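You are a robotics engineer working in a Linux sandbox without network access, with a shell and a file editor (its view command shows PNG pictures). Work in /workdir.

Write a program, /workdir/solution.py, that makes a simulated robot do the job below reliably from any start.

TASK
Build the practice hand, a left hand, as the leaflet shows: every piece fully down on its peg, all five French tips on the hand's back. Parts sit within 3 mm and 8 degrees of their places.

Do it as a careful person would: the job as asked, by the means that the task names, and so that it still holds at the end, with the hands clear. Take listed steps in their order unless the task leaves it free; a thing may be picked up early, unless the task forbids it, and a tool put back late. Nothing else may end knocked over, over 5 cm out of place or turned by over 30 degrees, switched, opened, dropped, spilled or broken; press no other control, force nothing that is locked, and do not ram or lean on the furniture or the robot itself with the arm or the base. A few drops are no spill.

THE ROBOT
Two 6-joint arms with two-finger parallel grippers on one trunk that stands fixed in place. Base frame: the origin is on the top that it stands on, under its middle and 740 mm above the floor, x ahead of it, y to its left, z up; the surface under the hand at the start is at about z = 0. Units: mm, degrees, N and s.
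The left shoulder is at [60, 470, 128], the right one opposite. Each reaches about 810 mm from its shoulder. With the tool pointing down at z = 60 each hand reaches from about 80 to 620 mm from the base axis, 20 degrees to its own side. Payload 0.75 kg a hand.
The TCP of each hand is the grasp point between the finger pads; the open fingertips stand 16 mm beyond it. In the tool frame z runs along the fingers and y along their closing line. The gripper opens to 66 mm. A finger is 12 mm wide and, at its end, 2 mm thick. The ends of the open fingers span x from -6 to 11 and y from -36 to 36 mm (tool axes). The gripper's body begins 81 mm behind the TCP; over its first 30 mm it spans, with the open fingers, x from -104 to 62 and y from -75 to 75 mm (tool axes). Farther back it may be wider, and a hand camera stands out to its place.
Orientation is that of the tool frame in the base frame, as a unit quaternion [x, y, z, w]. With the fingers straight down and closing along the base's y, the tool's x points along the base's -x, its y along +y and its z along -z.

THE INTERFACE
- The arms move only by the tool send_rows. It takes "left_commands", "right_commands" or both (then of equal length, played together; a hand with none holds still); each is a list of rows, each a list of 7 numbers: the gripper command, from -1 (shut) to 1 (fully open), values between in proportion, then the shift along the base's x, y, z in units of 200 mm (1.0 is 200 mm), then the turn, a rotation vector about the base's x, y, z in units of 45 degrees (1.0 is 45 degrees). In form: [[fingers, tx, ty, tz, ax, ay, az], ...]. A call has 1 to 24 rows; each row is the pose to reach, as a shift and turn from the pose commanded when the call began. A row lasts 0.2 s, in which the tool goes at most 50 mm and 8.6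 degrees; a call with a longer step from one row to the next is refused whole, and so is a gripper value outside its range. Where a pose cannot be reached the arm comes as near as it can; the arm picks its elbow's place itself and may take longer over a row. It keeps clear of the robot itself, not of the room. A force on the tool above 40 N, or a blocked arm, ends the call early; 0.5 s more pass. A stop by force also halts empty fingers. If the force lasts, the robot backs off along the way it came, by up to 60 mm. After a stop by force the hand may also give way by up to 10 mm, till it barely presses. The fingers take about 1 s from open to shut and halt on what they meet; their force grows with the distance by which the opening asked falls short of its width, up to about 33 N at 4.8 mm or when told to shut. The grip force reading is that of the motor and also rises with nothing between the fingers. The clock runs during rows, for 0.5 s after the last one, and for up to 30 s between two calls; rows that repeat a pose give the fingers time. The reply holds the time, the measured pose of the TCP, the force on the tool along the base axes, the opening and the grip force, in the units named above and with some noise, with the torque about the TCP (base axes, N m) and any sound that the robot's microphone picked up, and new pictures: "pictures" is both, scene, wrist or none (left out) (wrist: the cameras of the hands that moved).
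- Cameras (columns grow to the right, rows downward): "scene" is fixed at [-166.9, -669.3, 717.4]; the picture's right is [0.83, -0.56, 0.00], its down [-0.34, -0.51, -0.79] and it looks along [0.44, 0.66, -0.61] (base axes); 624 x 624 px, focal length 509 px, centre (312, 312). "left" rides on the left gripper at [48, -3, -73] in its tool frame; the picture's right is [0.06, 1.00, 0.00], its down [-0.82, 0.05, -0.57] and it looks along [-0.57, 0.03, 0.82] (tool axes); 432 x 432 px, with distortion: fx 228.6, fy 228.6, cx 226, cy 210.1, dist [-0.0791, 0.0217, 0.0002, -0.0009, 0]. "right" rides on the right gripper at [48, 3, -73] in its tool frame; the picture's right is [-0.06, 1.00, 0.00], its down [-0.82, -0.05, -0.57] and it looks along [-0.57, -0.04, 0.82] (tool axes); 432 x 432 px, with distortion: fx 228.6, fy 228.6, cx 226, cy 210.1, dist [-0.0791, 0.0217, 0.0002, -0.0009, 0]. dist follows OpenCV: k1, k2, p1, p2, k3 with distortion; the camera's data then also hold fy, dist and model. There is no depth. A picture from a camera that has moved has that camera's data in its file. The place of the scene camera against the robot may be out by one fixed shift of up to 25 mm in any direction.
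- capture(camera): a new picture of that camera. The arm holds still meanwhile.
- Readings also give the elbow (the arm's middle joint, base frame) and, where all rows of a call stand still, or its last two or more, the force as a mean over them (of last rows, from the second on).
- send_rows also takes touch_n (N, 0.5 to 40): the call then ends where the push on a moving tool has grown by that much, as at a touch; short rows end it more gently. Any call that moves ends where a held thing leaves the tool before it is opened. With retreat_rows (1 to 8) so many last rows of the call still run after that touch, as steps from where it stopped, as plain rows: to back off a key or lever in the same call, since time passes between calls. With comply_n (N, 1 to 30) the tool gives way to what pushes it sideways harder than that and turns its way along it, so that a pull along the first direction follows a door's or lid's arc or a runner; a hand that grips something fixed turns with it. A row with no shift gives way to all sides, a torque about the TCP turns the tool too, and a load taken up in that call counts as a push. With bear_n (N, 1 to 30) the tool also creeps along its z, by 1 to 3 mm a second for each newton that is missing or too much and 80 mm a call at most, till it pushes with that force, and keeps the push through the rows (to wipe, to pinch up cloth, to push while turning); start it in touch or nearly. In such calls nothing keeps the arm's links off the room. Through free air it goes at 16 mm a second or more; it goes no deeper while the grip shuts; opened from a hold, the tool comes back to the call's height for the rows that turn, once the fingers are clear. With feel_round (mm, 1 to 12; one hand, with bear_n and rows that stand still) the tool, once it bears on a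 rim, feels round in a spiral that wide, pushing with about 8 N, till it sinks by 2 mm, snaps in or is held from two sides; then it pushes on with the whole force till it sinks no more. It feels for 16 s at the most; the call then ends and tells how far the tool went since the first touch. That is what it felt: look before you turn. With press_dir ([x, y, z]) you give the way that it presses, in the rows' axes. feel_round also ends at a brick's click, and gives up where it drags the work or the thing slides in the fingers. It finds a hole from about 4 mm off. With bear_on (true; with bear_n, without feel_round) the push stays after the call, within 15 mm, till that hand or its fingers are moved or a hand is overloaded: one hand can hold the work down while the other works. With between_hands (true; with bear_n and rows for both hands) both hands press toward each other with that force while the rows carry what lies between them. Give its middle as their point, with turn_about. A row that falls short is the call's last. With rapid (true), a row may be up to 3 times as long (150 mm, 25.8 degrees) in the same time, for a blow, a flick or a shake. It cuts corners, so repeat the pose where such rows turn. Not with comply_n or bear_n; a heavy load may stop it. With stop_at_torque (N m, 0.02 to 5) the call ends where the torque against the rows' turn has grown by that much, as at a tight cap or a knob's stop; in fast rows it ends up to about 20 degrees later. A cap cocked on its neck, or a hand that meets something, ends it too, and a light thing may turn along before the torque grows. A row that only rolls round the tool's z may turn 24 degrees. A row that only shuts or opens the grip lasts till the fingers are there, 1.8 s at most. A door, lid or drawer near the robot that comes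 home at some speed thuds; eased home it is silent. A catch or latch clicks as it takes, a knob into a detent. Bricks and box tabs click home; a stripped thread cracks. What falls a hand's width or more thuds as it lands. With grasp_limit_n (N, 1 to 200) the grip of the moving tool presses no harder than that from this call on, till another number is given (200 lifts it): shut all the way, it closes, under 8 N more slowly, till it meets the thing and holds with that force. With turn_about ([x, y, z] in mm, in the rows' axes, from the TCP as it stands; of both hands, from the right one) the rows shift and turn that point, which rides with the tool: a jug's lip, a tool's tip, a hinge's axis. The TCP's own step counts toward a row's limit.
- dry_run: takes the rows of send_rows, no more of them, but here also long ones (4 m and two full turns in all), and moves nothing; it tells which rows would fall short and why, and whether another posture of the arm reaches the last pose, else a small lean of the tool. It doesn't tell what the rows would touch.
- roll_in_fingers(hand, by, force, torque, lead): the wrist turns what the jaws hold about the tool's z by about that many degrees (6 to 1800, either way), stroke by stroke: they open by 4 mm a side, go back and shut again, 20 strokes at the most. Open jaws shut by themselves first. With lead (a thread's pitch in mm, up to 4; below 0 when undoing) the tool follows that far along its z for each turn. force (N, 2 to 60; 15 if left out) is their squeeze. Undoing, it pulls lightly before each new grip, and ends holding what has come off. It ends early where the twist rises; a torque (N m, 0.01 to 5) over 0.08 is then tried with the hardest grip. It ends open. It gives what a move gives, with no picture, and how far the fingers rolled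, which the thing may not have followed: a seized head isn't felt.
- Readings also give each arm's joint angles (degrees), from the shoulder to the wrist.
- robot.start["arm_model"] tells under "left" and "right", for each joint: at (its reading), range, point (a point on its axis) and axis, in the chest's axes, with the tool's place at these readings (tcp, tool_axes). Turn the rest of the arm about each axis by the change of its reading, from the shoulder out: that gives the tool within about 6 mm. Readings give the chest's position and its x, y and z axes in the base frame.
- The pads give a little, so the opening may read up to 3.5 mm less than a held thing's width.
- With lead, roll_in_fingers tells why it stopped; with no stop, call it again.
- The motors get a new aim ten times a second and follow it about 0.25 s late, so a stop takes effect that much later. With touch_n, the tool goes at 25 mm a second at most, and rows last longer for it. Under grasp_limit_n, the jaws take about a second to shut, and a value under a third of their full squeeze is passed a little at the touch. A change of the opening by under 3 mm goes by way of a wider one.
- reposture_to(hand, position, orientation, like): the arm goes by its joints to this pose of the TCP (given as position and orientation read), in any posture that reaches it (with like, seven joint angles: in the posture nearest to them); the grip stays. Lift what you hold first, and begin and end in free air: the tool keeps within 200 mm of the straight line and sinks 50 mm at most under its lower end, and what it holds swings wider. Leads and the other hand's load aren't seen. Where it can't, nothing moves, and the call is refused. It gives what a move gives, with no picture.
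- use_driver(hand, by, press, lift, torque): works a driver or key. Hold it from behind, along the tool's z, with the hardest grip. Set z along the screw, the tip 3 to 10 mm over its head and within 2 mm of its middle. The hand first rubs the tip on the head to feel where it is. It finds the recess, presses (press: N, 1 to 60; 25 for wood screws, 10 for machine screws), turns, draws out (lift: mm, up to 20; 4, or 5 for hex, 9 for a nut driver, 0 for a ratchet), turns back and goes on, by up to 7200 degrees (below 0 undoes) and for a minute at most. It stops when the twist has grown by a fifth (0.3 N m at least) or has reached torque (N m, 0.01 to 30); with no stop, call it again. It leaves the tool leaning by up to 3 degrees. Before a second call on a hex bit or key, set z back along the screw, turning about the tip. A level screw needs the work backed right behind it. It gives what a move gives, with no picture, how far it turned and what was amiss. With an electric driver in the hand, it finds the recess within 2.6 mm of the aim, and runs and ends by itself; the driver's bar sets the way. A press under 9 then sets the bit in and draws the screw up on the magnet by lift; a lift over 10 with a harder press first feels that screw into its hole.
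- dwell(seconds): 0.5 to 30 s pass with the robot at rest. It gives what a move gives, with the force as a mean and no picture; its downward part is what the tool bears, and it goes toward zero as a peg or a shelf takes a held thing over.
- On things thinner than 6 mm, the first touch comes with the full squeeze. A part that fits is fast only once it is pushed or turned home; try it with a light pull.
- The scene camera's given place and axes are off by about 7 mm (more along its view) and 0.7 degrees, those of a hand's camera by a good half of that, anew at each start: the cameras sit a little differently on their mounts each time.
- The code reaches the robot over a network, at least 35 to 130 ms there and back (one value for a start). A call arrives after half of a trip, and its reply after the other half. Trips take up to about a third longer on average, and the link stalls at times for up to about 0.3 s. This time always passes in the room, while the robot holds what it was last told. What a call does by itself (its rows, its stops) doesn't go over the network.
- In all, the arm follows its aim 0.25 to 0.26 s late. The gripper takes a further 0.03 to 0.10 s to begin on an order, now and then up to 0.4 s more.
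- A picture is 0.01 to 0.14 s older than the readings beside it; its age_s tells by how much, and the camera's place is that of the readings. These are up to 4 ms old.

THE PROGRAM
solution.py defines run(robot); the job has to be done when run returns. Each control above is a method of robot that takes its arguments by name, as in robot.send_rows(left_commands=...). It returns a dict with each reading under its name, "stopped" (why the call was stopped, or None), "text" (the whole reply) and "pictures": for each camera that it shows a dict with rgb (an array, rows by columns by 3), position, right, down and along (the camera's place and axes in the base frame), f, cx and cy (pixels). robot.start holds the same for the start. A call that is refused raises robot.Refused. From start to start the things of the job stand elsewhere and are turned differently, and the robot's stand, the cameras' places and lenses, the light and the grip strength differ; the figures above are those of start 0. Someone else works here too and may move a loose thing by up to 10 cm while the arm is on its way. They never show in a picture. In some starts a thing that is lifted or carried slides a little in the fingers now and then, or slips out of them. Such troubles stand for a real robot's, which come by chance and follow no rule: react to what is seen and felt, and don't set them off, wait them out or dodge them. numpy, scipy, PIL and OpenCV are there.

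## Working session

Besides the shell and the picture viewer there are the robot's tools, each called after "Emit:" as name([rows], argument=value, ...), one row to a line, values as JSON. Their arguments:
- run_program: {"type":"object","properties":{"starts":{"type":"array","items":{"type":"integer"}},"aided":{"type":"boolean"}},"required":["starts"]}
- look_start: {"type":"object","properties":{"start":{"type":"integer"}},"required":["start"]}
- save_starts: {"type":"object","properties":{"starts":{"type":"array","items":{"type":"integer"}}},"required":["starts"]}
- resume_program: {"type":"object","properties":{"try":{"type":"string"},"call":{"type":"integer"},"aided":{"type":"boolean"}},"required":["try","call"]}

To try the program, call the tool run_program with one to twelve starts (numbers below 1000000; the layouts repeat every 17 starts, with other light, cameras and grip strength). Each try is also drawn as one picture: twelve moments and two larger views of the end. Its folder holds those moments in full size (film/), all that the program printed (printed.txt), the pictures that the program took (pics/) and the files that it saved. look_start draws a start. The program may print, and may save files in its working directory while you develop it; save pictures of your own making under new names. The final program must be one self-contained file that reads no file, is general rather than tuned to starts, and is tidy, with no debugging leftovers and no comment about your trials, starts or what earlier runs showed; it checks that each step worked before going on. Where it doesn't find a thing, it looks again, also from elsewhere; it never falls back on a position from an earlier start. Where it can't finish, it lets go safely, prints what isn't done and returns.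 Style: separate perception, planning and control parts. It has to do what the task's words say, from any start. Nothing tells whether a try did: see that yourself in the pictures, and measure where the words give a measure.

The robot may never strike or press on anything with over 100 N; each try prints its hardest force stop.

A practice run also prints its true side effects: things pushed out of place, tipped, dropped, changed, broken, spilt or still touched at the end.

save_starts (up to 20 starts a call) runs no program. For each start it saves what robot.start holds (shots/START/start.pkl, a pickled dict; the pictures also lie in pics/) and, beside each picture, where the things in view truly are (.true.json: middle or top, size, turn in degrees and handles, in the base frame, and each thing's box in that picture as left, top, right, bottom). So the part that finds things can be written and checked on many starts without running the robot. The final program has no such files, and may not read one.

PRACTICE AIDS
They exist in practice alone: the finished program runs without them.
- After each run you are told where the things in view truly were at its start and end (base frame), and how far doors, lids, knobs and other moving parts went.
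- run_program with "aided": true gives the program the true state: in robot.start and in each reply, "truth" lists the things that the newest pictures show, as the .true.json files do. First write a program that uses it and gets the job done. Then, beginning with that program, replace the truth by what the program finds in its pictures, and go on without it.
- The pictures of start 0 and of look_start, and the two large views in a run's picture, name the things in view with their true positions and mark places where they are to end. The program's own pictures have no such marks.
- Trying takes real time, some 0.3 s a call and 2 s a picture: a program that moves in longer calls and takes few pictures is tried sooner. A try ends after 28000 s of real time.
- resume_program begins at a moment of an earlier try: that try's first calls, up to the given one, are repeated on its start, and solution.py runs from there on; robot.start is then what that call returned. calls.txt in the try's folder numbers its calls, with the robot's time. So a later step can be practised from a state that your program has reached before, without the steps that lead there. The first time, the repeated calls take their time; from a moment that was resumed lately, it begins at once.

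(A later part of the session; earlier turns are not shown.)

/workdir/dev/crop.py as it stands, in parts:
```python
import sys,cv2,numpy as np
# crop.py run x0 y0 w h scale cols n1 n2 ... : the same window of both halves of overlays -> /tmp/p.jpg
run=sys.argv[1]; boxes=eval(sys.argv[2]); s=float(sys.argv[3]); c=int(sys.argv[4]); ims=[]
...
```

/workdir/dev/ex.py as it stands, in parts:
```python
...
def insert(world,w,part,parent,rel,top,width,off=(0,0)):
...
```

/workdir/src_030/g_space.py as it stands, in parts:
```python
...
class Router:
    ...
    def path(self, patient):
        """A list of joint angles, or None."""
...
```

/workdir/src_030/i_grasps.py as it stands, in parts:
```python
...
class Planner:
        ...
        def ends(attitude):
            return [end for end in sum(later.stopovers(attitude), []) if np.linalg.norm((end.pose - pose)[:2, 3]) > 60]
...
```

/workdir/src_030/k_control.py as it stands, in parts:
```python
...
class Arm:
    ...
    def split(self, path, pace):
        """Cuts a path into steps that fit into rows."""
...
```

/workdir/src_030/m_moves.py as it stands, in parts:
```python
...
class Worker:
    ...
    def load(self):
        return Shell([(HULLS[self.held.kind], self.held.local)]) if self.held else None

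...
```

```bash
cd /workdir; ls runs/030_start215/ runs/030_start215/film; ls runs/030_start215/pics | tail -8; cat src/n_scout.py
```

```text
runs/030_start215/:
calls.txt
film
film.png
pics
printed.txt
solution.py

runs/030_start215/film:
00_0s.png
01_44s.png
02_94s.png
03_172s.png
04_264s.png
05_420s.png
06_652s.png
07_803s.png
08_998s.png
09_1229s.png
10_1513s.png
11_1777s.png
994_left.json
994_left.png
995_right.json
995_right.png
997_left.json
997_left.png
998_right.json
998_right.png
SURVEY = (((100, 270), 90, 8), ((-150, 270), 150, 14), ((-150, 90), 130, 24), ((-130, -20), 60, 30), ((0, 110), 90, 5),
          ((60, -10), 90, 30), ((170, 120), 20, 28), ((180, 300), 20, 26), ((40, 400), -30, 14), ((-70, 400), 60, 6),
          ((-20, 200), 80, 30))


class Scout:
    """Moves the cameras about to find the pieces."""

    def __init__(self, robot, world, workers):
        self.robot, self.world, self.workers, self.sweeps = robot, world, workers, 0

    def alone(self, hand):
        """The worker of one hand, once the other has gone out of its way."""
        own, other = self.workers[hand], self.workers[OTHER[hand]]
        if not other.travel(other.home):
            own.travel(own.home)
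            other.park()
        return own

    def sweep(self, veer=0.0):
        """Takes pictures of the whole table with both hands."""
        for hand, ((x, y), azimuth, lean) in itertools.product(HANDS, SURVEY):
            place = carry(self.world.board.pose, (x, -SIDE[hand] * y, 10))
            with contextlib.suppress(Trouble):
                if self.alone(hand).face(place, 300, toward(veer + SIDE[hand] * azimuth * DEG, lean * DEG), 165):
                    self.workers[hand].arm.look()

    def survey(self):
        """Finds the board, fits the cameras to it and finds everything else."""
        world = self.world
        find_board(world, world.view("scene", self.robot.start["pictures"]["scene"]))
        world.forget_views()
        for worker in sorted(self.workers.values(), key=lambda worker: -abs(worker.tool.pose[1, 3])):
            with contextlib.suppress(Trouble):
                worker.travel(worker.home)
        world.view("scene", self.robot.capture(camera="scene")["pictures"]["scene"])
        self.sweep()
        for name, camera in world.cameras.items():
            images = [view.picture.image for view in world.views if view.camera is camera]
            world.balance[name][:] = white_balance(images) if images else world.balance[name]
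        world.check(world.views, COARSE)
        self.list_things()

    def list_things(self):
        world = self.world
        world.leaflet = find_leaflet(world, [Sight(world, view) for view in world.views])
        sights = [Sight(world, view) for view in world.views]
        world.clutter = cloth_balls(world, sights)
        add_new(world, sights)
        world.forget_views()

    def look_round(self, place, distance, count, without=()):
        """Views of a place from different sides."""
        world, ways, clear = self.world, [], unhidden(self.world, place, without, 38 * DEG)
        unknown = 50 if any(thing.kind == "palm" for thing in world.things) else 110
        tallest = max([unknown] + [carry(piece.pose, CORNERS[piece.kind])[:, 2].max() for piece in world.loose()])

        def wish(way):
            return clear(way) + 5 * sameness(way, ways)
        for hand in sorted(HANDS, key=lambda hand: np.linalg.norm((SHOULDER[hand] - place)[:2])):
            while len(ways) < count:
                worker = self.alone(hand)
                if not worker.face(place, distance + tallest - 50, wish, tallest + 25):
                    break
                ways.append(unit(place - worker.arm.look().pose[:3, 3]))
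        return world.views

    def take_stock(self, place, reach):
        """Brings the list of loose pieces near a place in line with the views. Returns those that are new."""
        world, views = self.world, self.world.views
        world.check(views, MEDIUM)
        sights = [Sight(world, view) for view in views]
        drop_missing(world, sights)
        added = add_new(world, sights, views, place, reach) if views else []
        world.check(views, FINE)
        keep(views)  #dbg
        world.forget_views()
        return added

    def inspect(self, piece):
        """Looks closely at a loose piece. Returns what is found in its place, if anything."""
        world, place = self.world, piece.middle
        views = self.look_round(place, 180, 2, [piece])
        piece.loosen(spread(2, 1, 1, 3))
        world.check(views, MEDIUM)
        log(f"    as known {agreement(views, piece):.2f}", level=2)  #dbg
        if piece.kind not in BIG or agreement(views, piece) < 0.6:
            world.remove(piece)
        best = None
        for found in [thing for thing in (*self.take_stock(place, 125), piece) if thing in world.things]:
            if agreement(views, found) < 0.25:
                world.remove(found)
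            elif not best and np.linalg.norm(found.middle - place) < 25:
                best, found.inspected, found.under_way, found.failures = found, True, piece.under_way, piece.failures
        return best

    def search(self, place):
        """Looks for a piece that went astray near a place."""
        place = np.r_[place[:2], 10]
        self.look_round(place, 300, 3)
        return self.take_stock(place, 220)

    def look_at_hand(self, stand):
        """Views of the practice hand from the robot's side and from both ends."""
        for hand in HANDS:
            worker = self.alone(hand)
            for azimuth, lean in ((15, 60), (65, 50)):
                wish = toward(SIDE[hand] * azimuth * DEG, lean * DEG)
                if worker.face(carry(stand.pose, (0, 0, 150)), 260, wish, 100, 25):
                    worker.arm.look()
        views = self.world.views
        self.world.forget_views()
        return views

    def search_everywhere(self):
        """Looks over the whole table again, from other sides. Returns places that call for a closer look."""
        self.sweeps += 1
        self.sweep(self.sweeps * 70 * DEG)
        self.world.check(self.world.views, MEDIUM)
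        sights = [Sight(self.world, view) for view in self.world.views]
        drop_missing(self.world, sights)
        add_new(self.world, sights)
        self.world.forget_views()
        return [patch.mean(0) for patch in patches(self.world, sights, [SKIN, GOLD], 60)[:3]]
```

View /workdir/runs/030_start215/film.png

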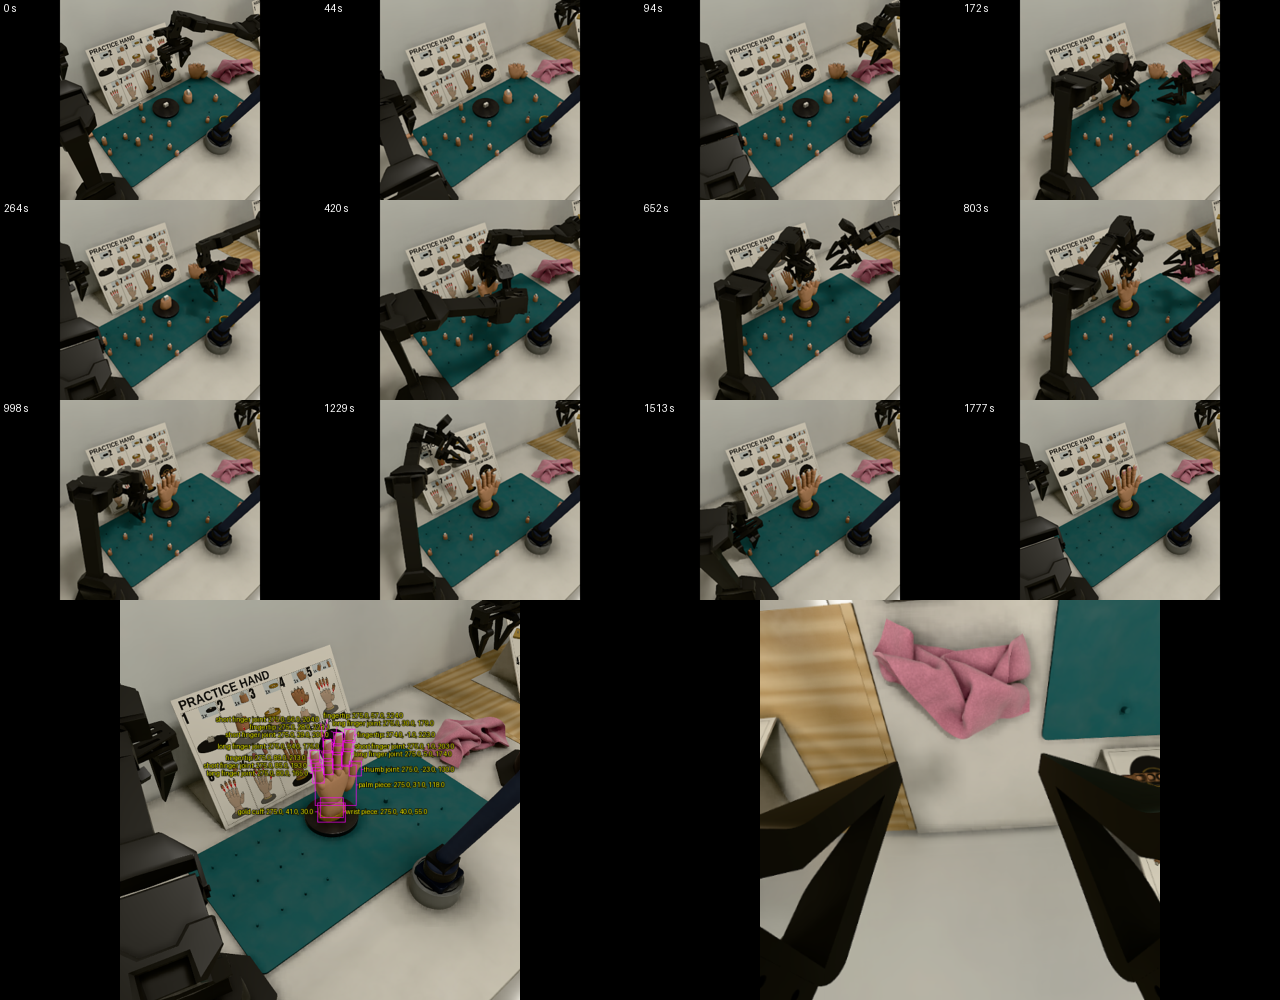

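```bash
cd /workdir; cat > dev/ends.py <<'EOF'
import sys,glob,cv2,os,json,numpy as np
# ends.py 'glob' [k] : the k-th last wrist pictures of each run, upright, tiled
rows=[]; ks=[int(k) for k in sys.argv[2:]] or [2]
for r in sorted(glob.glob('/workdir/runs/'+sys.argv[1])):
    fs=sorted((f for f in glob.glob(r+'/pics/*.png') if 'scene' not in f),key=lambda f:int(os.path.basename(f).split('_')[0]))
    for k in ks:
        f=fs[-k]; im=cv2.imread(f); j=json.load(open(f[:-3]+'json'))
        ang=np.degrees(np.arctan2(j['right'][2],-j['down'][2]))
        c=(226,130)
        M=cv2.getRotationMatrix2D(c,ang,1.45); M[:,2]+=np.array([160,160])-c
        im=cv2.warpAffine(im,M,(320,320),flags=cv2.INTER_CUBIC)
        cv2.putText(im,r.split('start')[1],(4,18),0,.6,(0,255,255),2); rows.append(im)
while len(rows)%4: rows.append(np.zeros_like(rows[0]))
cv2.imwrite('/tmp/p.jpg',np.vstack([np.hstack(rows[i:i+4]) for i in range(0,len(rows),4)]),[1,92])
EOF
python dev/ends.py '030*' 2
```

```text
(no output)
```

View /tmp/p.jpg

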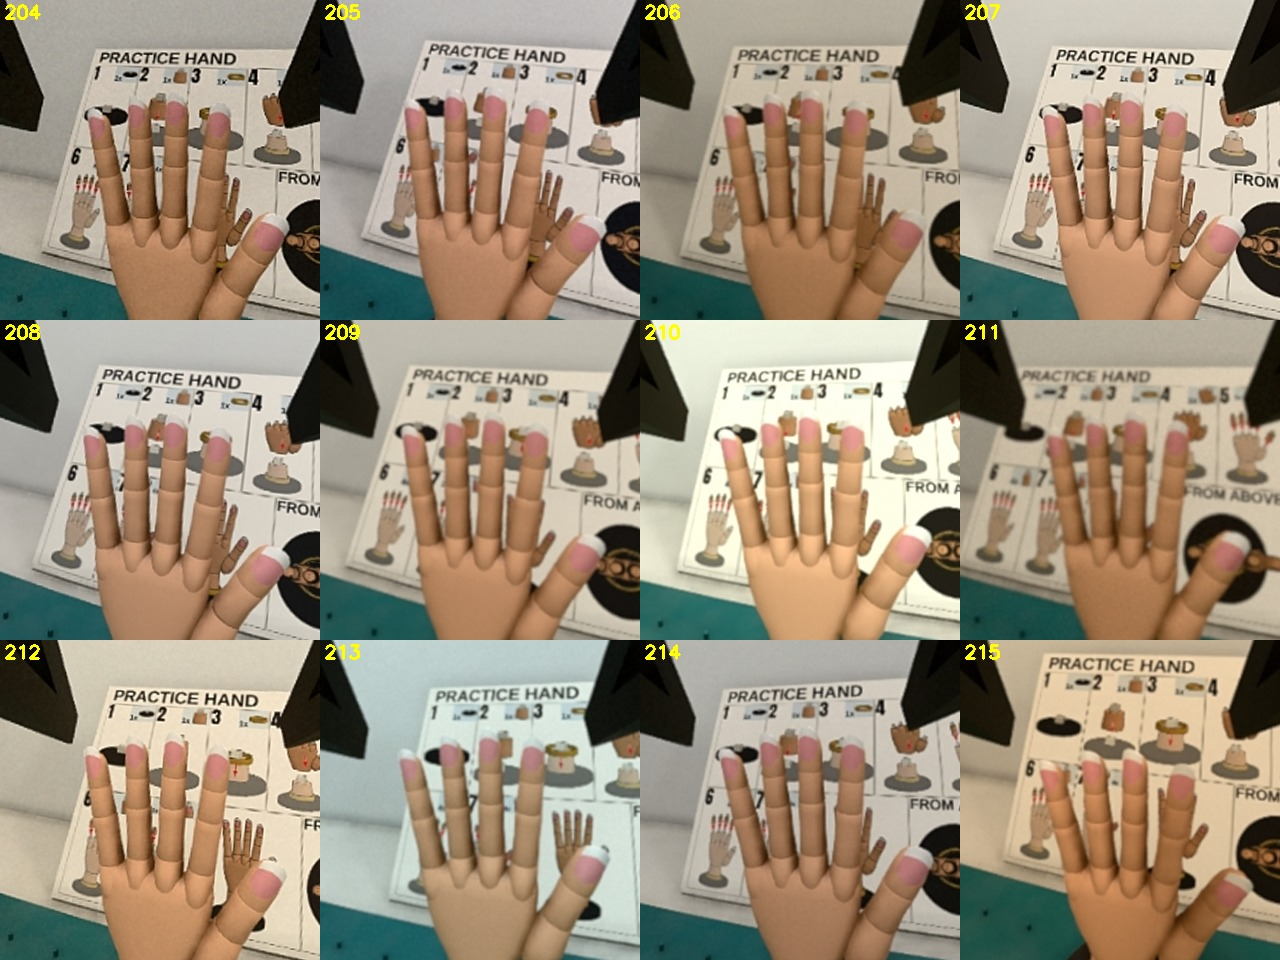

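```bash
cd /workdir; cat dev/summ.py; cat > dev/t60.py <<'EOF'
import sys,glob; sys.path.insert(0,'/workdir/dev')
from replay import *
for r in sorted(glob.glob('/workdir/runs/'+sys.argv[1])):
    print(r.split('/')[-1], [l.strip().split('TWIST')[1] for l in open(r+'/full.txt') if 'TWIST' in l][-1:])
    print('   left', [l.split()[-1] for l in open(r+'/full.txt') if ' left  ' in l][-22:])
EOF
python dev/t60.py '028*' | sed "s/', '/ /g"
```

```text
import sys,re,glob
brief='-b' in sys.argv
for d in [d for f in sys.argv[1:] if f[0]!='-' for d in sorted(glob.glob(f'/workdir/runs/{f}'))]:
    out=[]; cur=['']
    for l in open(f'{d}/full.txt'):
        if not l.startswith('['): continue
        n,l=l.split(' ',1); w=l.split()
        if not w: continue
        if 'as much as was asked' in l or w[0]=='TOUCH': continue
        if w[0]=='MOVE': cur=[n+' '+re.sub(r"[\[\]'(),]|finger's | joint|True",'',' '.join(w[1:])).replace('. ',' ')]; out.append(cur)
        elif w[0]=='gate': cur.append('g' if brief else 'g(%s)'%','.join(w[1:3]+w[6:7]))
        elif w[0]=='felt' and not brief: cur.append('f(%s)'%','.join(w[1:4]))
        elif w[0]=='left': cur.append('L(%s)'%','.join(w[3:4]+w[6:8]))
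        elif w[0]=='hold' and max(abs(float(v)) for v in w[1:])>6: cur.append('H(%s)'%','.join(w[1:]))
        elif w[0]=='down': cur.append('D' if brief and max(abs(float(v)) for v in w[1:6])<2.5 else 'D(%s)'%','.join(w[1:6]))
        elif w[0] in('no','gone:','TROUBLE','TROUBLE2','STOP','SOUND') or w[0]=='short' and w[1]!='joint': cur.append('!'+re.sub(r'stopped in row|the | +(?= )','',' '.join(w))[:80])
        elif w[0] in('BUG','NOPLAN','REVIEW'):
            t=' '.join(w)[:130]
            if w[0]=='REVIEW' and brief: t='REVIEW %s n=%d min %s'%(w[1],len(w)-2,min(w[2:] or ['-']))
            if not(out and w[0]=='NOPLAN' and 'NOPLAN' in out[-1][0]): out.append([n+'!'+t])
    print(d[14:],len(out),'gates',sum(x=='g' or x[:2]=='g(' for c in out for x in c[1:]))
    for c in out:
        if not brief or '!' in ''.join(c) or 'H(' in ''.join(c) or 'D(' in ''.join(c) or len(c)>5: print(' ',' '.join(c).replace('g g g g g','5g')[:420])
028_start102 [' -0 -0']
   left ['-0.2 -0.9 -0.6']
028_start103 [' -0 -1 -0 -1 -0 0 -1 1 -1 1 -1 1 -2 3 -2 0']
   left ['0.0 1.0 -0.0 0.6 -0.5 -0.4 -0.3 -2.6 -0.0 -3.8 0.4 -3.7 -0.4 -5.1 -0.2 -0.9 -2.1']
028_start106 [' 1 -2 1 1 0 0 0 2 -1 -1 0 2 1 -4 -1 1 -0']
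   left ['-0.3 0.1 -0.1 0.3 0.2 3.9 -0.8 0.7 3.3 2.5 -0.3 -0.1 2.7 -2.5 0.2 0.6 -1.3']
028_start107 [' 1 -1 2 1 1 -1 4 2 -0 -4 5 2 0 -2 -5 4 -0']
   left ['-0.0 1.0 0.5 0.4 -0.4 -1.1 1.9 0.4 0.0 2.2 3.4 -2.1 2.0 0.5 -0.8 0.2 -0.4']
028_start109 [' 0 -1 -0 -0 0 2 -1 1 0 3 0 1 -1 1 2 1 1']
   left ['0.6 0.0 0.2 0.3 -0.9 0.1 0.8 -0.9 -0.6 -1.0 -0.0 0.1 -0.9 -1.5 0.1 0.2 -0.0']
028_start110 [' 0 -1 2 1 2 1 2 3 2 1 1 3 0 2 0 2 1']
   left ['0.4 -0.7 0.6 0.5 0.3 -2.3 0.6 -2.3 0.1 -0.5 1.2 0.3 -1.5 2.6 -0.5 -0.4 2.9']
028_start111 [' -0 -1 1 0 -0 3 -0 2 -0 4 0 2 1 1 6 1 -0']
   left ['-0.8 0.0 0.4 0.6 0.0 1.1 0.4 -1.6 -2.1 -1.3 0.1 -1.7 2.5 -0.5 1.0 1.0 -0.7']
028_start112 [' -0 -1 -1 -0 1 0 0 -2 1 -0 1 -2 1 -4 2 -3']
   left ['0.3 1.1 0.3 1.0 -1.5 -1.6 -2.0 -1.0 0.3 1.4 0.4 0.6 1.0 -1.8 -1.7 -3.4']
028_start113 [' 0 -1 0 0 1 -1 -0 1 -0 -1 -1 2 -0 -2 3 -1 3']
   left ['-0.2 -0.4 0.3 0.3 -0.4 -1.0 0.8 -0.2 -1.0 -0.6 -0.4 0.7 -1.5 -2.8 -4.8 1.5 -2.8 2.4']
028_start114 [' -1 -1 -0 -0 -2 -0 -2 1 -4 -0 -1 2 -1 -6 -0 -1 2']
   left ['0.5 0.1 0.2 -0.6 -3.8 -2.8 -1.0 -0.9 -2.1 0.1 1.8 -1.0 0.2 -3.2 -0.8 0.4 0.6']
028_start115 [' 1 -2 1 1 1 1 1 1 0 1 1 2 1 -1 1 0 3']
   left ['0.6 -1.0 -0.0 -0.3 0.0 0.5 0.1 2.2 -0.1 0.5 2.5 1.2 0.7 -3.5 0.2 0.2 1.8']
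028_start118 [' 1 -1 1 1 -0 2 0 0 -1 3 -1 1 0 -1 3 -3 2']
   left ['0.7 -0.3 -0.1 1.1 -1.9 0.2 -0.7 -0.2 1.5 -0.4 -1.1 -0.3 1.2 -0.4 1.3 -0.4 0.9']
```

```bash
cd /workdir; cat src/k_control.py; cat src/d_belief.py | sed -n 60,209p
```

```text
# ========================================================================================= control


class Trouble(Exception):
    """A step did not work out."""


TROUBLES = (Trouble, ValueError, IndexError, cv2.error)


class Arm:
    """Turns paths of joint readings into rows, allowing for the joints' sag and friction."""
    FRICTION = np.array([0.28, 0.53, 0.45, 0.2, 0.17, 0.33]) * DEG
    SAG = np.array([0, 0.135, 0.2, 0.65, 0.45, 0]) * DEG

    def __init__(self, robot, world, hand):
        self.robot, self.world, self.hand, self.tool = robot, world, hand, world.tools[hand]
        self.lead, self.asked, self.reply = np.zeros(6), OPEN, robot.start
        self.aim = self.resting(self.joints)

    @property
    def joints(self):
        return self.tool.stance.joints

    @property
    def opening(self):
        return self.tool.stance.opening

    def resting(self, joints):
        """The aim at which the joints rest without friction."""
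        return joints - self.SAG * (self.tool.torques(joints) + Tool.USUAL_TORQUE)

    def split(self, path, pace):
        """Cuts a path into steps that fit into rows."""
        steps, last = [], self.joints
        for joints in path:
            count = 1
            while True:
                pieces = np.linspace(last, joints, count + 1)
                poses = [tool_pose(self.hand, piece) for piece in pieces]
                gaps = np.array([gap_between(a, b) for a, b in zip(poses, poses[1:])])
                excess = (gaps / (pace, 6.3 * DEG)).max()
                if excess <= 1:
                    break
                count = max(count + 1, int(count * excess))
            steps, last = steps + list(pieces[1:]), joints
        return steps

    def play(self, steps, **options):
        """One call, with a row for each step."""
        last, before, aims = self.joints, self.joints, []
        for joints in steps:
            self.lead, last = np.clip(self.lead + (joints - last) / (0.04 * DEG), -1, 1), joints
            aims.append(self.resting(joints) + self.FRICTION * self.lead)
        reply = self.send(aims, **options)
        excess = self.aim - self.resting(self.joints)
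        sliding = (self.joints - before) * self.lead > 0.15 * DEG
        expected = np.where(sliding, self.FRICTION * self.lead, np.clip(excess, -self.FRICTION, self.FRICTION))
        gain = 1.0 if reply["stopped"] or abs(last - before).max() > 3 * DEG else 0.7
        self.aim = self.aim - gain * (excess - expected)
        return reply

    def send(self, aims, **options):
        """One call, with a row for each aim of the joints."""
        start, rows = tool_pose(self.hand, self.aim), []
        far, angle = gap_between(start, tool_pose(self.hand, aims[0]))
        lead_in = np.linspace(self.aim, aims[0], int(max(far / 45, angle / (8 * DEG))) + 2)[1:-1]
        for pose in (tool_pose(self.hand, aim) for aim in (*lead_in, *aims)):
            swing = Rotation.from_matrix(pose[:3, :3] @ start[:3, :3].T).as_rotvec() / (45 * DEG)
            rows.append([2 * self.asked / OPEN - 1, *(pose[:3, 3] - start[:3, 3]) / 200, *swing])
        try:
            self.reply = self.robot.send_rows(**{self.hand + "_commands": np.array(rows, float).tolist()}, **options)
        except self.robot.Refused as refusal:
            raise Trouble(f"a move was refused: {refusal}") from refusal
        self.aim = aims[-1]
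        for hand in HANDS:
            joints, coarse = joints_for(hand, read_pose(self.reply, hand)), read_joints(self.reply, hand)
            joints = joints if np.allclose(joints, coarse, atol=DEG) else coarse
            self.world.note(hand, joints, self.reply[hand + "_gripper_width"])
        return self.reply

    def follow(self, path, pace=34.0, **options):
        """Goes along a path and comes to rest. Returns why it was stopped, if it was."""
        steps = self.split(path, pace)
        steps.append(steps[-1])
        while steps:
            poses = [tool_pose(self.hand, joints) for joints in [self.joints] + steps]
            turned = np.cumsum([gap_between(a, b)[1] for a, b in zip(poses, poses[1:])])
            count = min(22, int(np.sum(turned < 150 * DEG)))
            reply, steps = self.play(steps[:count], **options), steps[count:]
            if reply["stopped"]:
                return reply["stopped"]
        return None

    def glide(self, *poses, pace=15.0, **options):
        """Moves the tool along straight lines."""
        path = []
        for start, end in zip((self.tool.pose, *poses), poses):
            far, angle = gap_between(start, end)
            count = int(max(far / pace, angle / (5 * DEG))) + 1
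            path += [self.tool.readings_for(blend(start, end, n / count), nearby=True) for n in range(1, count + 1)]
        if np.isnan(path).any():
            raise Trouble("a pose is out of reach")
        return self.follow(path, **options)

    def fingers(self, opening, **options):
        self.asked = float(np.clip(opening, 0, OPEN))
        return self.send([self.aim] * 2, **options)

    def look(self):
        """A view from the hand's camera, taken together with the readings."""
        return self.world.view(self.hand, self.send([self.aim], pictures="wrist")["pictures"][self.hand])


class Approach:
    """Brings a frame that rides with the tool down the z axis of a goal.

    The joints stick and slip, so the last part of the way is made by three of them alone, in small steps.
    rider gives the frame in the tool's axes and goal gives a pose in the room, both as now believed.
    """
    TRIOS = ([0, 2, 4], [0, 1, 2], [0, 1, 4], [2, 3, 4])
    PLAY = np.array([0.45, 0.85, 0.48, 0.32, 0.27, 0.53]) * DEG

    def __init__(self, arm, rider, goal):
        self.arm, self.tool, self.rider, self.goal, self.ceiling = arm, arm.tool, rider, goal, np.inf
        levers = self.levers(self.end())
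        efforts = [np.linalg.norm(np.linalg.pinv(levers[:, trio])) for trio in self.TRIOS]
        self.trio = self.TRIOS[np.argmin(np.multiply(efforts, (1, 2, 2, 2)))]

    def end(self):
        joints = self.tool.readings_for(self.goal() @ inverse(self.rider()), nearby=True)
        if np.isnan(joints).any():
            raise Trouble("a pose is out of reach")
        return joints

    def offset(self):
        """The rider's twist from the goal, in the goal's axes."""
        return twist_of(inverse(self.goal()) @ self.tool.pose @ self.rider())

    def levers(self, joints):
        """How each joint shifts the rider, in the goal's axes."""
        frames = joint_frames(self.arm.hand, self.tool.bent(joints))
        twists = joint_twists(self.arm.hand, frames)
        return self.goal()[:3, :3].T @ (twists[:3] + np.cross(twists[3:].T, (frames[-1] @ self.rider())[:3, 3]).T)

    def stepped(self, joints, step):
        def place(angles):
            return (inverse(self.goal()) @ self.tool.pose_at(angles) @ self.rider())[:3, 3]
        wanted, joints = place(joints) + step, joints.copy()
        for _ in range(3):
            joints[self.trio] += np.linalg.solve(self.levers(joints)[:, self.trio], wanted - place(joints))
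        return joints

    def keep_clear(self, space, opening, heights):
        """Has the three joints take over at the first of these heights that leaves the arm room, or at the last."""
        self.ceiling = next((height for height in heights if space.room(self.entry(height), opening) > 1), heights[-1])

    def entry(self, height):
        """The joint angles at a height from which the three joints lead down to the goal, or straight above those."""
        joints = self.stepped(self.end(), (0, 0, min(height, self.ceiling)))
        if height > self.ceiling:
            rise = shift(*(height - self.ceiling) * self.goal()[:3, 2])
            return self.tool.readings_for(rise @ self.tool.pose_at(joints))
        return joints

    def askew(self):
        """The angle by which the rider would miss the goal, coming from here."""
        x, y, z = self.offset()[:3]
        arrival = self.tool.pose_at(self.stepped(self.arm.joints, (-x, -y, -min(z, self.ceiling))))
        return gap_between(arrival, self.tool.pose_at(self.end()))[1]

    def inch(self, step, force):
        """Shifts the rider by a step, of which the part sideways comes first. Says whether it met something."""
        arm, before, aim = self.arm, self.arm.joints, self.arm.aim
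        count = int(np.linalg.norm(step) / 4) + 1
        path = np.array([self.stepped(before, np.multiply(step, (1, 1, n / count))) for n in range(1, count + 1)])
        changes = path - before
        if abs(np.diff(changes, axis=0, prepend=0)).max() > 4 * DEG or not 10 * DEG < path[-1, 4] < 125 * DEG:
            raise Trouble("the arm is too cramped for fine work")
        back = changes[-1] * arm.lead < 0
        slight = back & (abs(changes[-1]) * np.linalg.norm(self.levers(before) * [[1], [1], [0.2]], axis=0) < 0.3)
        lead0 = arm.lead.copy()  #dbg
        arm.lead = np.where(back & ~slight, np.sign(changes[-1]), arm.lead)
        jump = self.PLAY * arm.lead * (back & ~slight)
        stopped = arm.send(list(aim + jump + changes * ~slight), touch_n=force)["stopped"]
        if stopped:
            arm.aim = aim + jump + arm.joints - before
        log("INCH", arm.hand, int(bool(stopped)), *np.r_[before / DEG, lead0, changes[-1] * ~slight / DEG, jump / DEG, (arm.joints - before) / DEG].round(3), level=3)  #dbg
        return bool(stopped)

    def close_in(self, height, tolerance, slack=1.5):
        """Comes down to a height, give or take the slack, and centred within the tolerance."""
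        if self.offset()[2] > self.ceiling + 7:
            log("      sink to", self.ceiling, level=2)  #dbg
            self.arm.follow([self.entry(self.ceiling)], pace=10, touch_n=20)
        touches = 0
        for n in range(14):
            x, y, z = self.offset()[:3] - (0, 0, height)
            log(f"      {x:.2f} {y:.2f} {z:.1f}", level=2)  #dbg
            if touches > 2 or np.hypot(x, y) < tolerance * max(1, n / 6) and -slack < z < slack:
                break
            share = 0 if -slack < z < 0 else 0.6 if np.hypot(x, y) < 2 * tolerance else 0.4
            touches += self.inch((-0.7 * x, -0.7 * y, -share * z), 17)

    def press(self, force):
        """Goes on to a little beyond the goal, till it meets something."""
        x, y, z = self.offset()[:3]
        self.inch((-0.6 * x, -0.6 * y, -z - 2.5), force)


    """An uncertain pose, fixed to the room, to another frame or to an arm's tool."""

    def __init__(self, belief, parent, pose, deviations):
        self.belief, self.parent, self.anchor, self.slot = belief, parent, pose, belief.claim(deviations)

    def locate(self, stances=None):
        """The pose in the room, and its twist for each unknown."""
        outer, slopes = self.parent.locate(stances) if self.parent else (np.eye(4), np.zeros((6, 6 * Belief.SLOTS)))
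        anchor = outer @ self.anchor
        pose = anchor @ nudge(self.belief.mean[self.slot])
        slopes[:, self.slot] += adjoint(make_pose(anchor[:3, :3], pose[:3, 3]))
        return pose, slopes

    @property
    def pose(self):
        return self.locate()[0]

    @property
    def local(self):
        return self.anchor @ nudge(self.belief.mean[self.slot])

    def put(self, parent, pose, deviations, axes=np.eye(4)):
        """Forgets what was known. The deviations hold about axes given in the frame's own."""
        self.parent, self.anchor = parent, pose
        self.belief.reset(self.slot)
        self.loosen(deviations, axes)

    def loosen(self, deviations, axes=np.eye(4)):
        root = adjoint(axes) * deviations
        self.belief.cov[self.slot, self.slot] += root @ root.T

    def scale(self, factors):
        belief, factors = self.belief, np.broadcast_to(factors, 6)
        belief.mean[self.slot] *= factors
        belief.cov[self.slot] *= factors[:, None]
        belief.cov[:, self.slot] *= factors

    def rattle(self, play, share):
        """Lets the pose change by a share of its play about the anchor."""
        self.scale(np.sqrt(1 - share ** 2))
        self.loosen(share * play)

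    def turn_round(self):
        """Gives the same pose axes that are turned by half a turn about z."""
        self.anchor = self.anchor @ turn(2, np.pi)
        self.scale((-1, -1, 1, -1, -1, 1))


class Stance:
    """An arm's readings at one moment, with the part of their error that changes from place to place."""

    def __init__(self, joints, opening, slot):
        self.joints, self.opening, self.slot = joints, opening, slot


class Tool:
    """Where an arm's tool truly is, given the readings of its motors."""
    MASSES = ((1, (30, 0, 170), 1.0), (2, (0, 0, 130), 0.7), (5, (0, 0, 90), 0.9))
    GIVE = np.array([0, 0, 0.07, 0.2, 0.03, 0]) * DEG
    USUAL_TORQUE = np.array([0, 6.0, 3.4, 0, 0, 0])
    WOBBLE = spread(0.5, 0.5, 0.15, 0.2)

    def __init__(self, belief, hand, joints, opening):
        self.belief, self.hand = belief, hand
        self.offsets = belief.claim(np.array([2, 2, 2, 2.5, 2.5, 2.5]) * DEG)
        self.give = belief.claim(np.array([0, 0.02, 0.05, 0.12, 0.1, 0]) * DEG)
        self.foot = Frame(belief, None, shift(*SHOULDER[hand]), spread(5, 3, 0.4, 0))
        self.stance = Stance(joints, opening, belief.claim(self.WOBBLE))

    def moved(self, joints, opening):
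        """Starts a new stance and returns the old one."""
        old = self.stance
        share = 0.995 * np.exp(-(np.linalg.norm(joints - old.joints) / (22 * DEG)) ** 1.5)
        self.stance = Stance(joints, opening, self.belief.follow(old.slot, share, self.WOBBLE))
        return old

    def torques(self, joints):
        frames = joint_frames(self.hand, joints)
        twists, torques = joint_twists(self.hand, frames), -self.USUAL_TORQUE
        for link, middle, mass in self.MASSES:
            x, y, _ = carry(frames[link], middle)
            torques[:link + 1] -= (twists[2] + twists[3] * y - twists[4] * x)[:link + 1] * mass * 9.81e-3
        return torques

    def bent(self, joints):
        mean = self.belief.mean
        return joints + mean[self.offsets] + (self.GIVE + mean[self.give]) * self.torques(joints)

    def root(self):
        return self.foot.local @ shift(*-SHOULDER[self.hand])

    def locate(self, stances=None):
        stance = stances[self.hand] if stances else self.stance
        frames, root, slopes = joint_frames(self.hand, self.bent(stance.joints)), self.root(), self.foot.locate()[1]
        slopes[:, self.offsets] = adjoint(root) @ joint_twists(self.hand, frames)
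        slopes[:, self.give] = slopes[:, self.offsets] * self.torques(stance.joints)
        slopes[:, stance.slot] = adjoint(root @ frames[-1])
        return root @ frames[-1] @ nudge(self.belief.mean[stance.slot]), slopes

    @property
    def pose(self):
        return self.locate()[0]

    def pose_at(self, joints):
        return self.root() @ tool_pose(self.hand, self.bent(joints))

    def rough_readings(self, poses):
        """The readings for many poses at once, leaving out how the links give."""
        return joints_for(self.hand, inverse(self.root()) @ poses) - self.belief.mean[self.offsets]

    def readings_for(self, pose, nearby=False):
        """The readings at which the tool has this pose. Nearby, the present local error holds too."""
        rough = self.rough_readings(pose @ inverse(nudge(self.belief.mean[self.stance.slot])) if nearby else pose)
        return 2 * rough + self.belief.mean[self.offsets] - self.bent(rough)


class Thing(Frame):
    inspected, under_way, failures = False, False, 0

    def __init__(self, belief, kind, parent, pose, deviations):
        super().__init__(belief, parent, pose, deviations)
        self.kind, self.solids = kind, SHAPES[kind]

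    @property
    def middle(self):
        return carry(self.pose, MIDDLES[self.kind])


class View:
    """A picture, the camera that took it and the stances of both arms at that time."""

    def __init__(self, picture, camera, stances):
        self.picture, self.camera, self.stances, self.edges = picture, camera, stances, {}

    @property
    def pose(self):
        return self.camera.locate(self.stances)[0]


def blurred(weight, pull, pose, size, slack):
    """Weakens normal equations by what a model and a picture cannot tell about a thing at this pose."""
    middle = pose[:3, 3]
    far = np.linalg.norm(middle)
    floor = np.diag(spread(0.0006 * far, 0.0006 * far, 8 / size, 8 / size) ** 2)
    floor[:3, :3] += np.outer(middle, middle) * (0.0006 * far / size) ** 2
    lever = adjoint(shift(*middle))
    system = np.eye(6) + weight @ lever @ floor @ lever.T * (slack / 0.5) ** 2
    return np.linalg.solve(system, weight), np.linalg.solve(system, pull)
```

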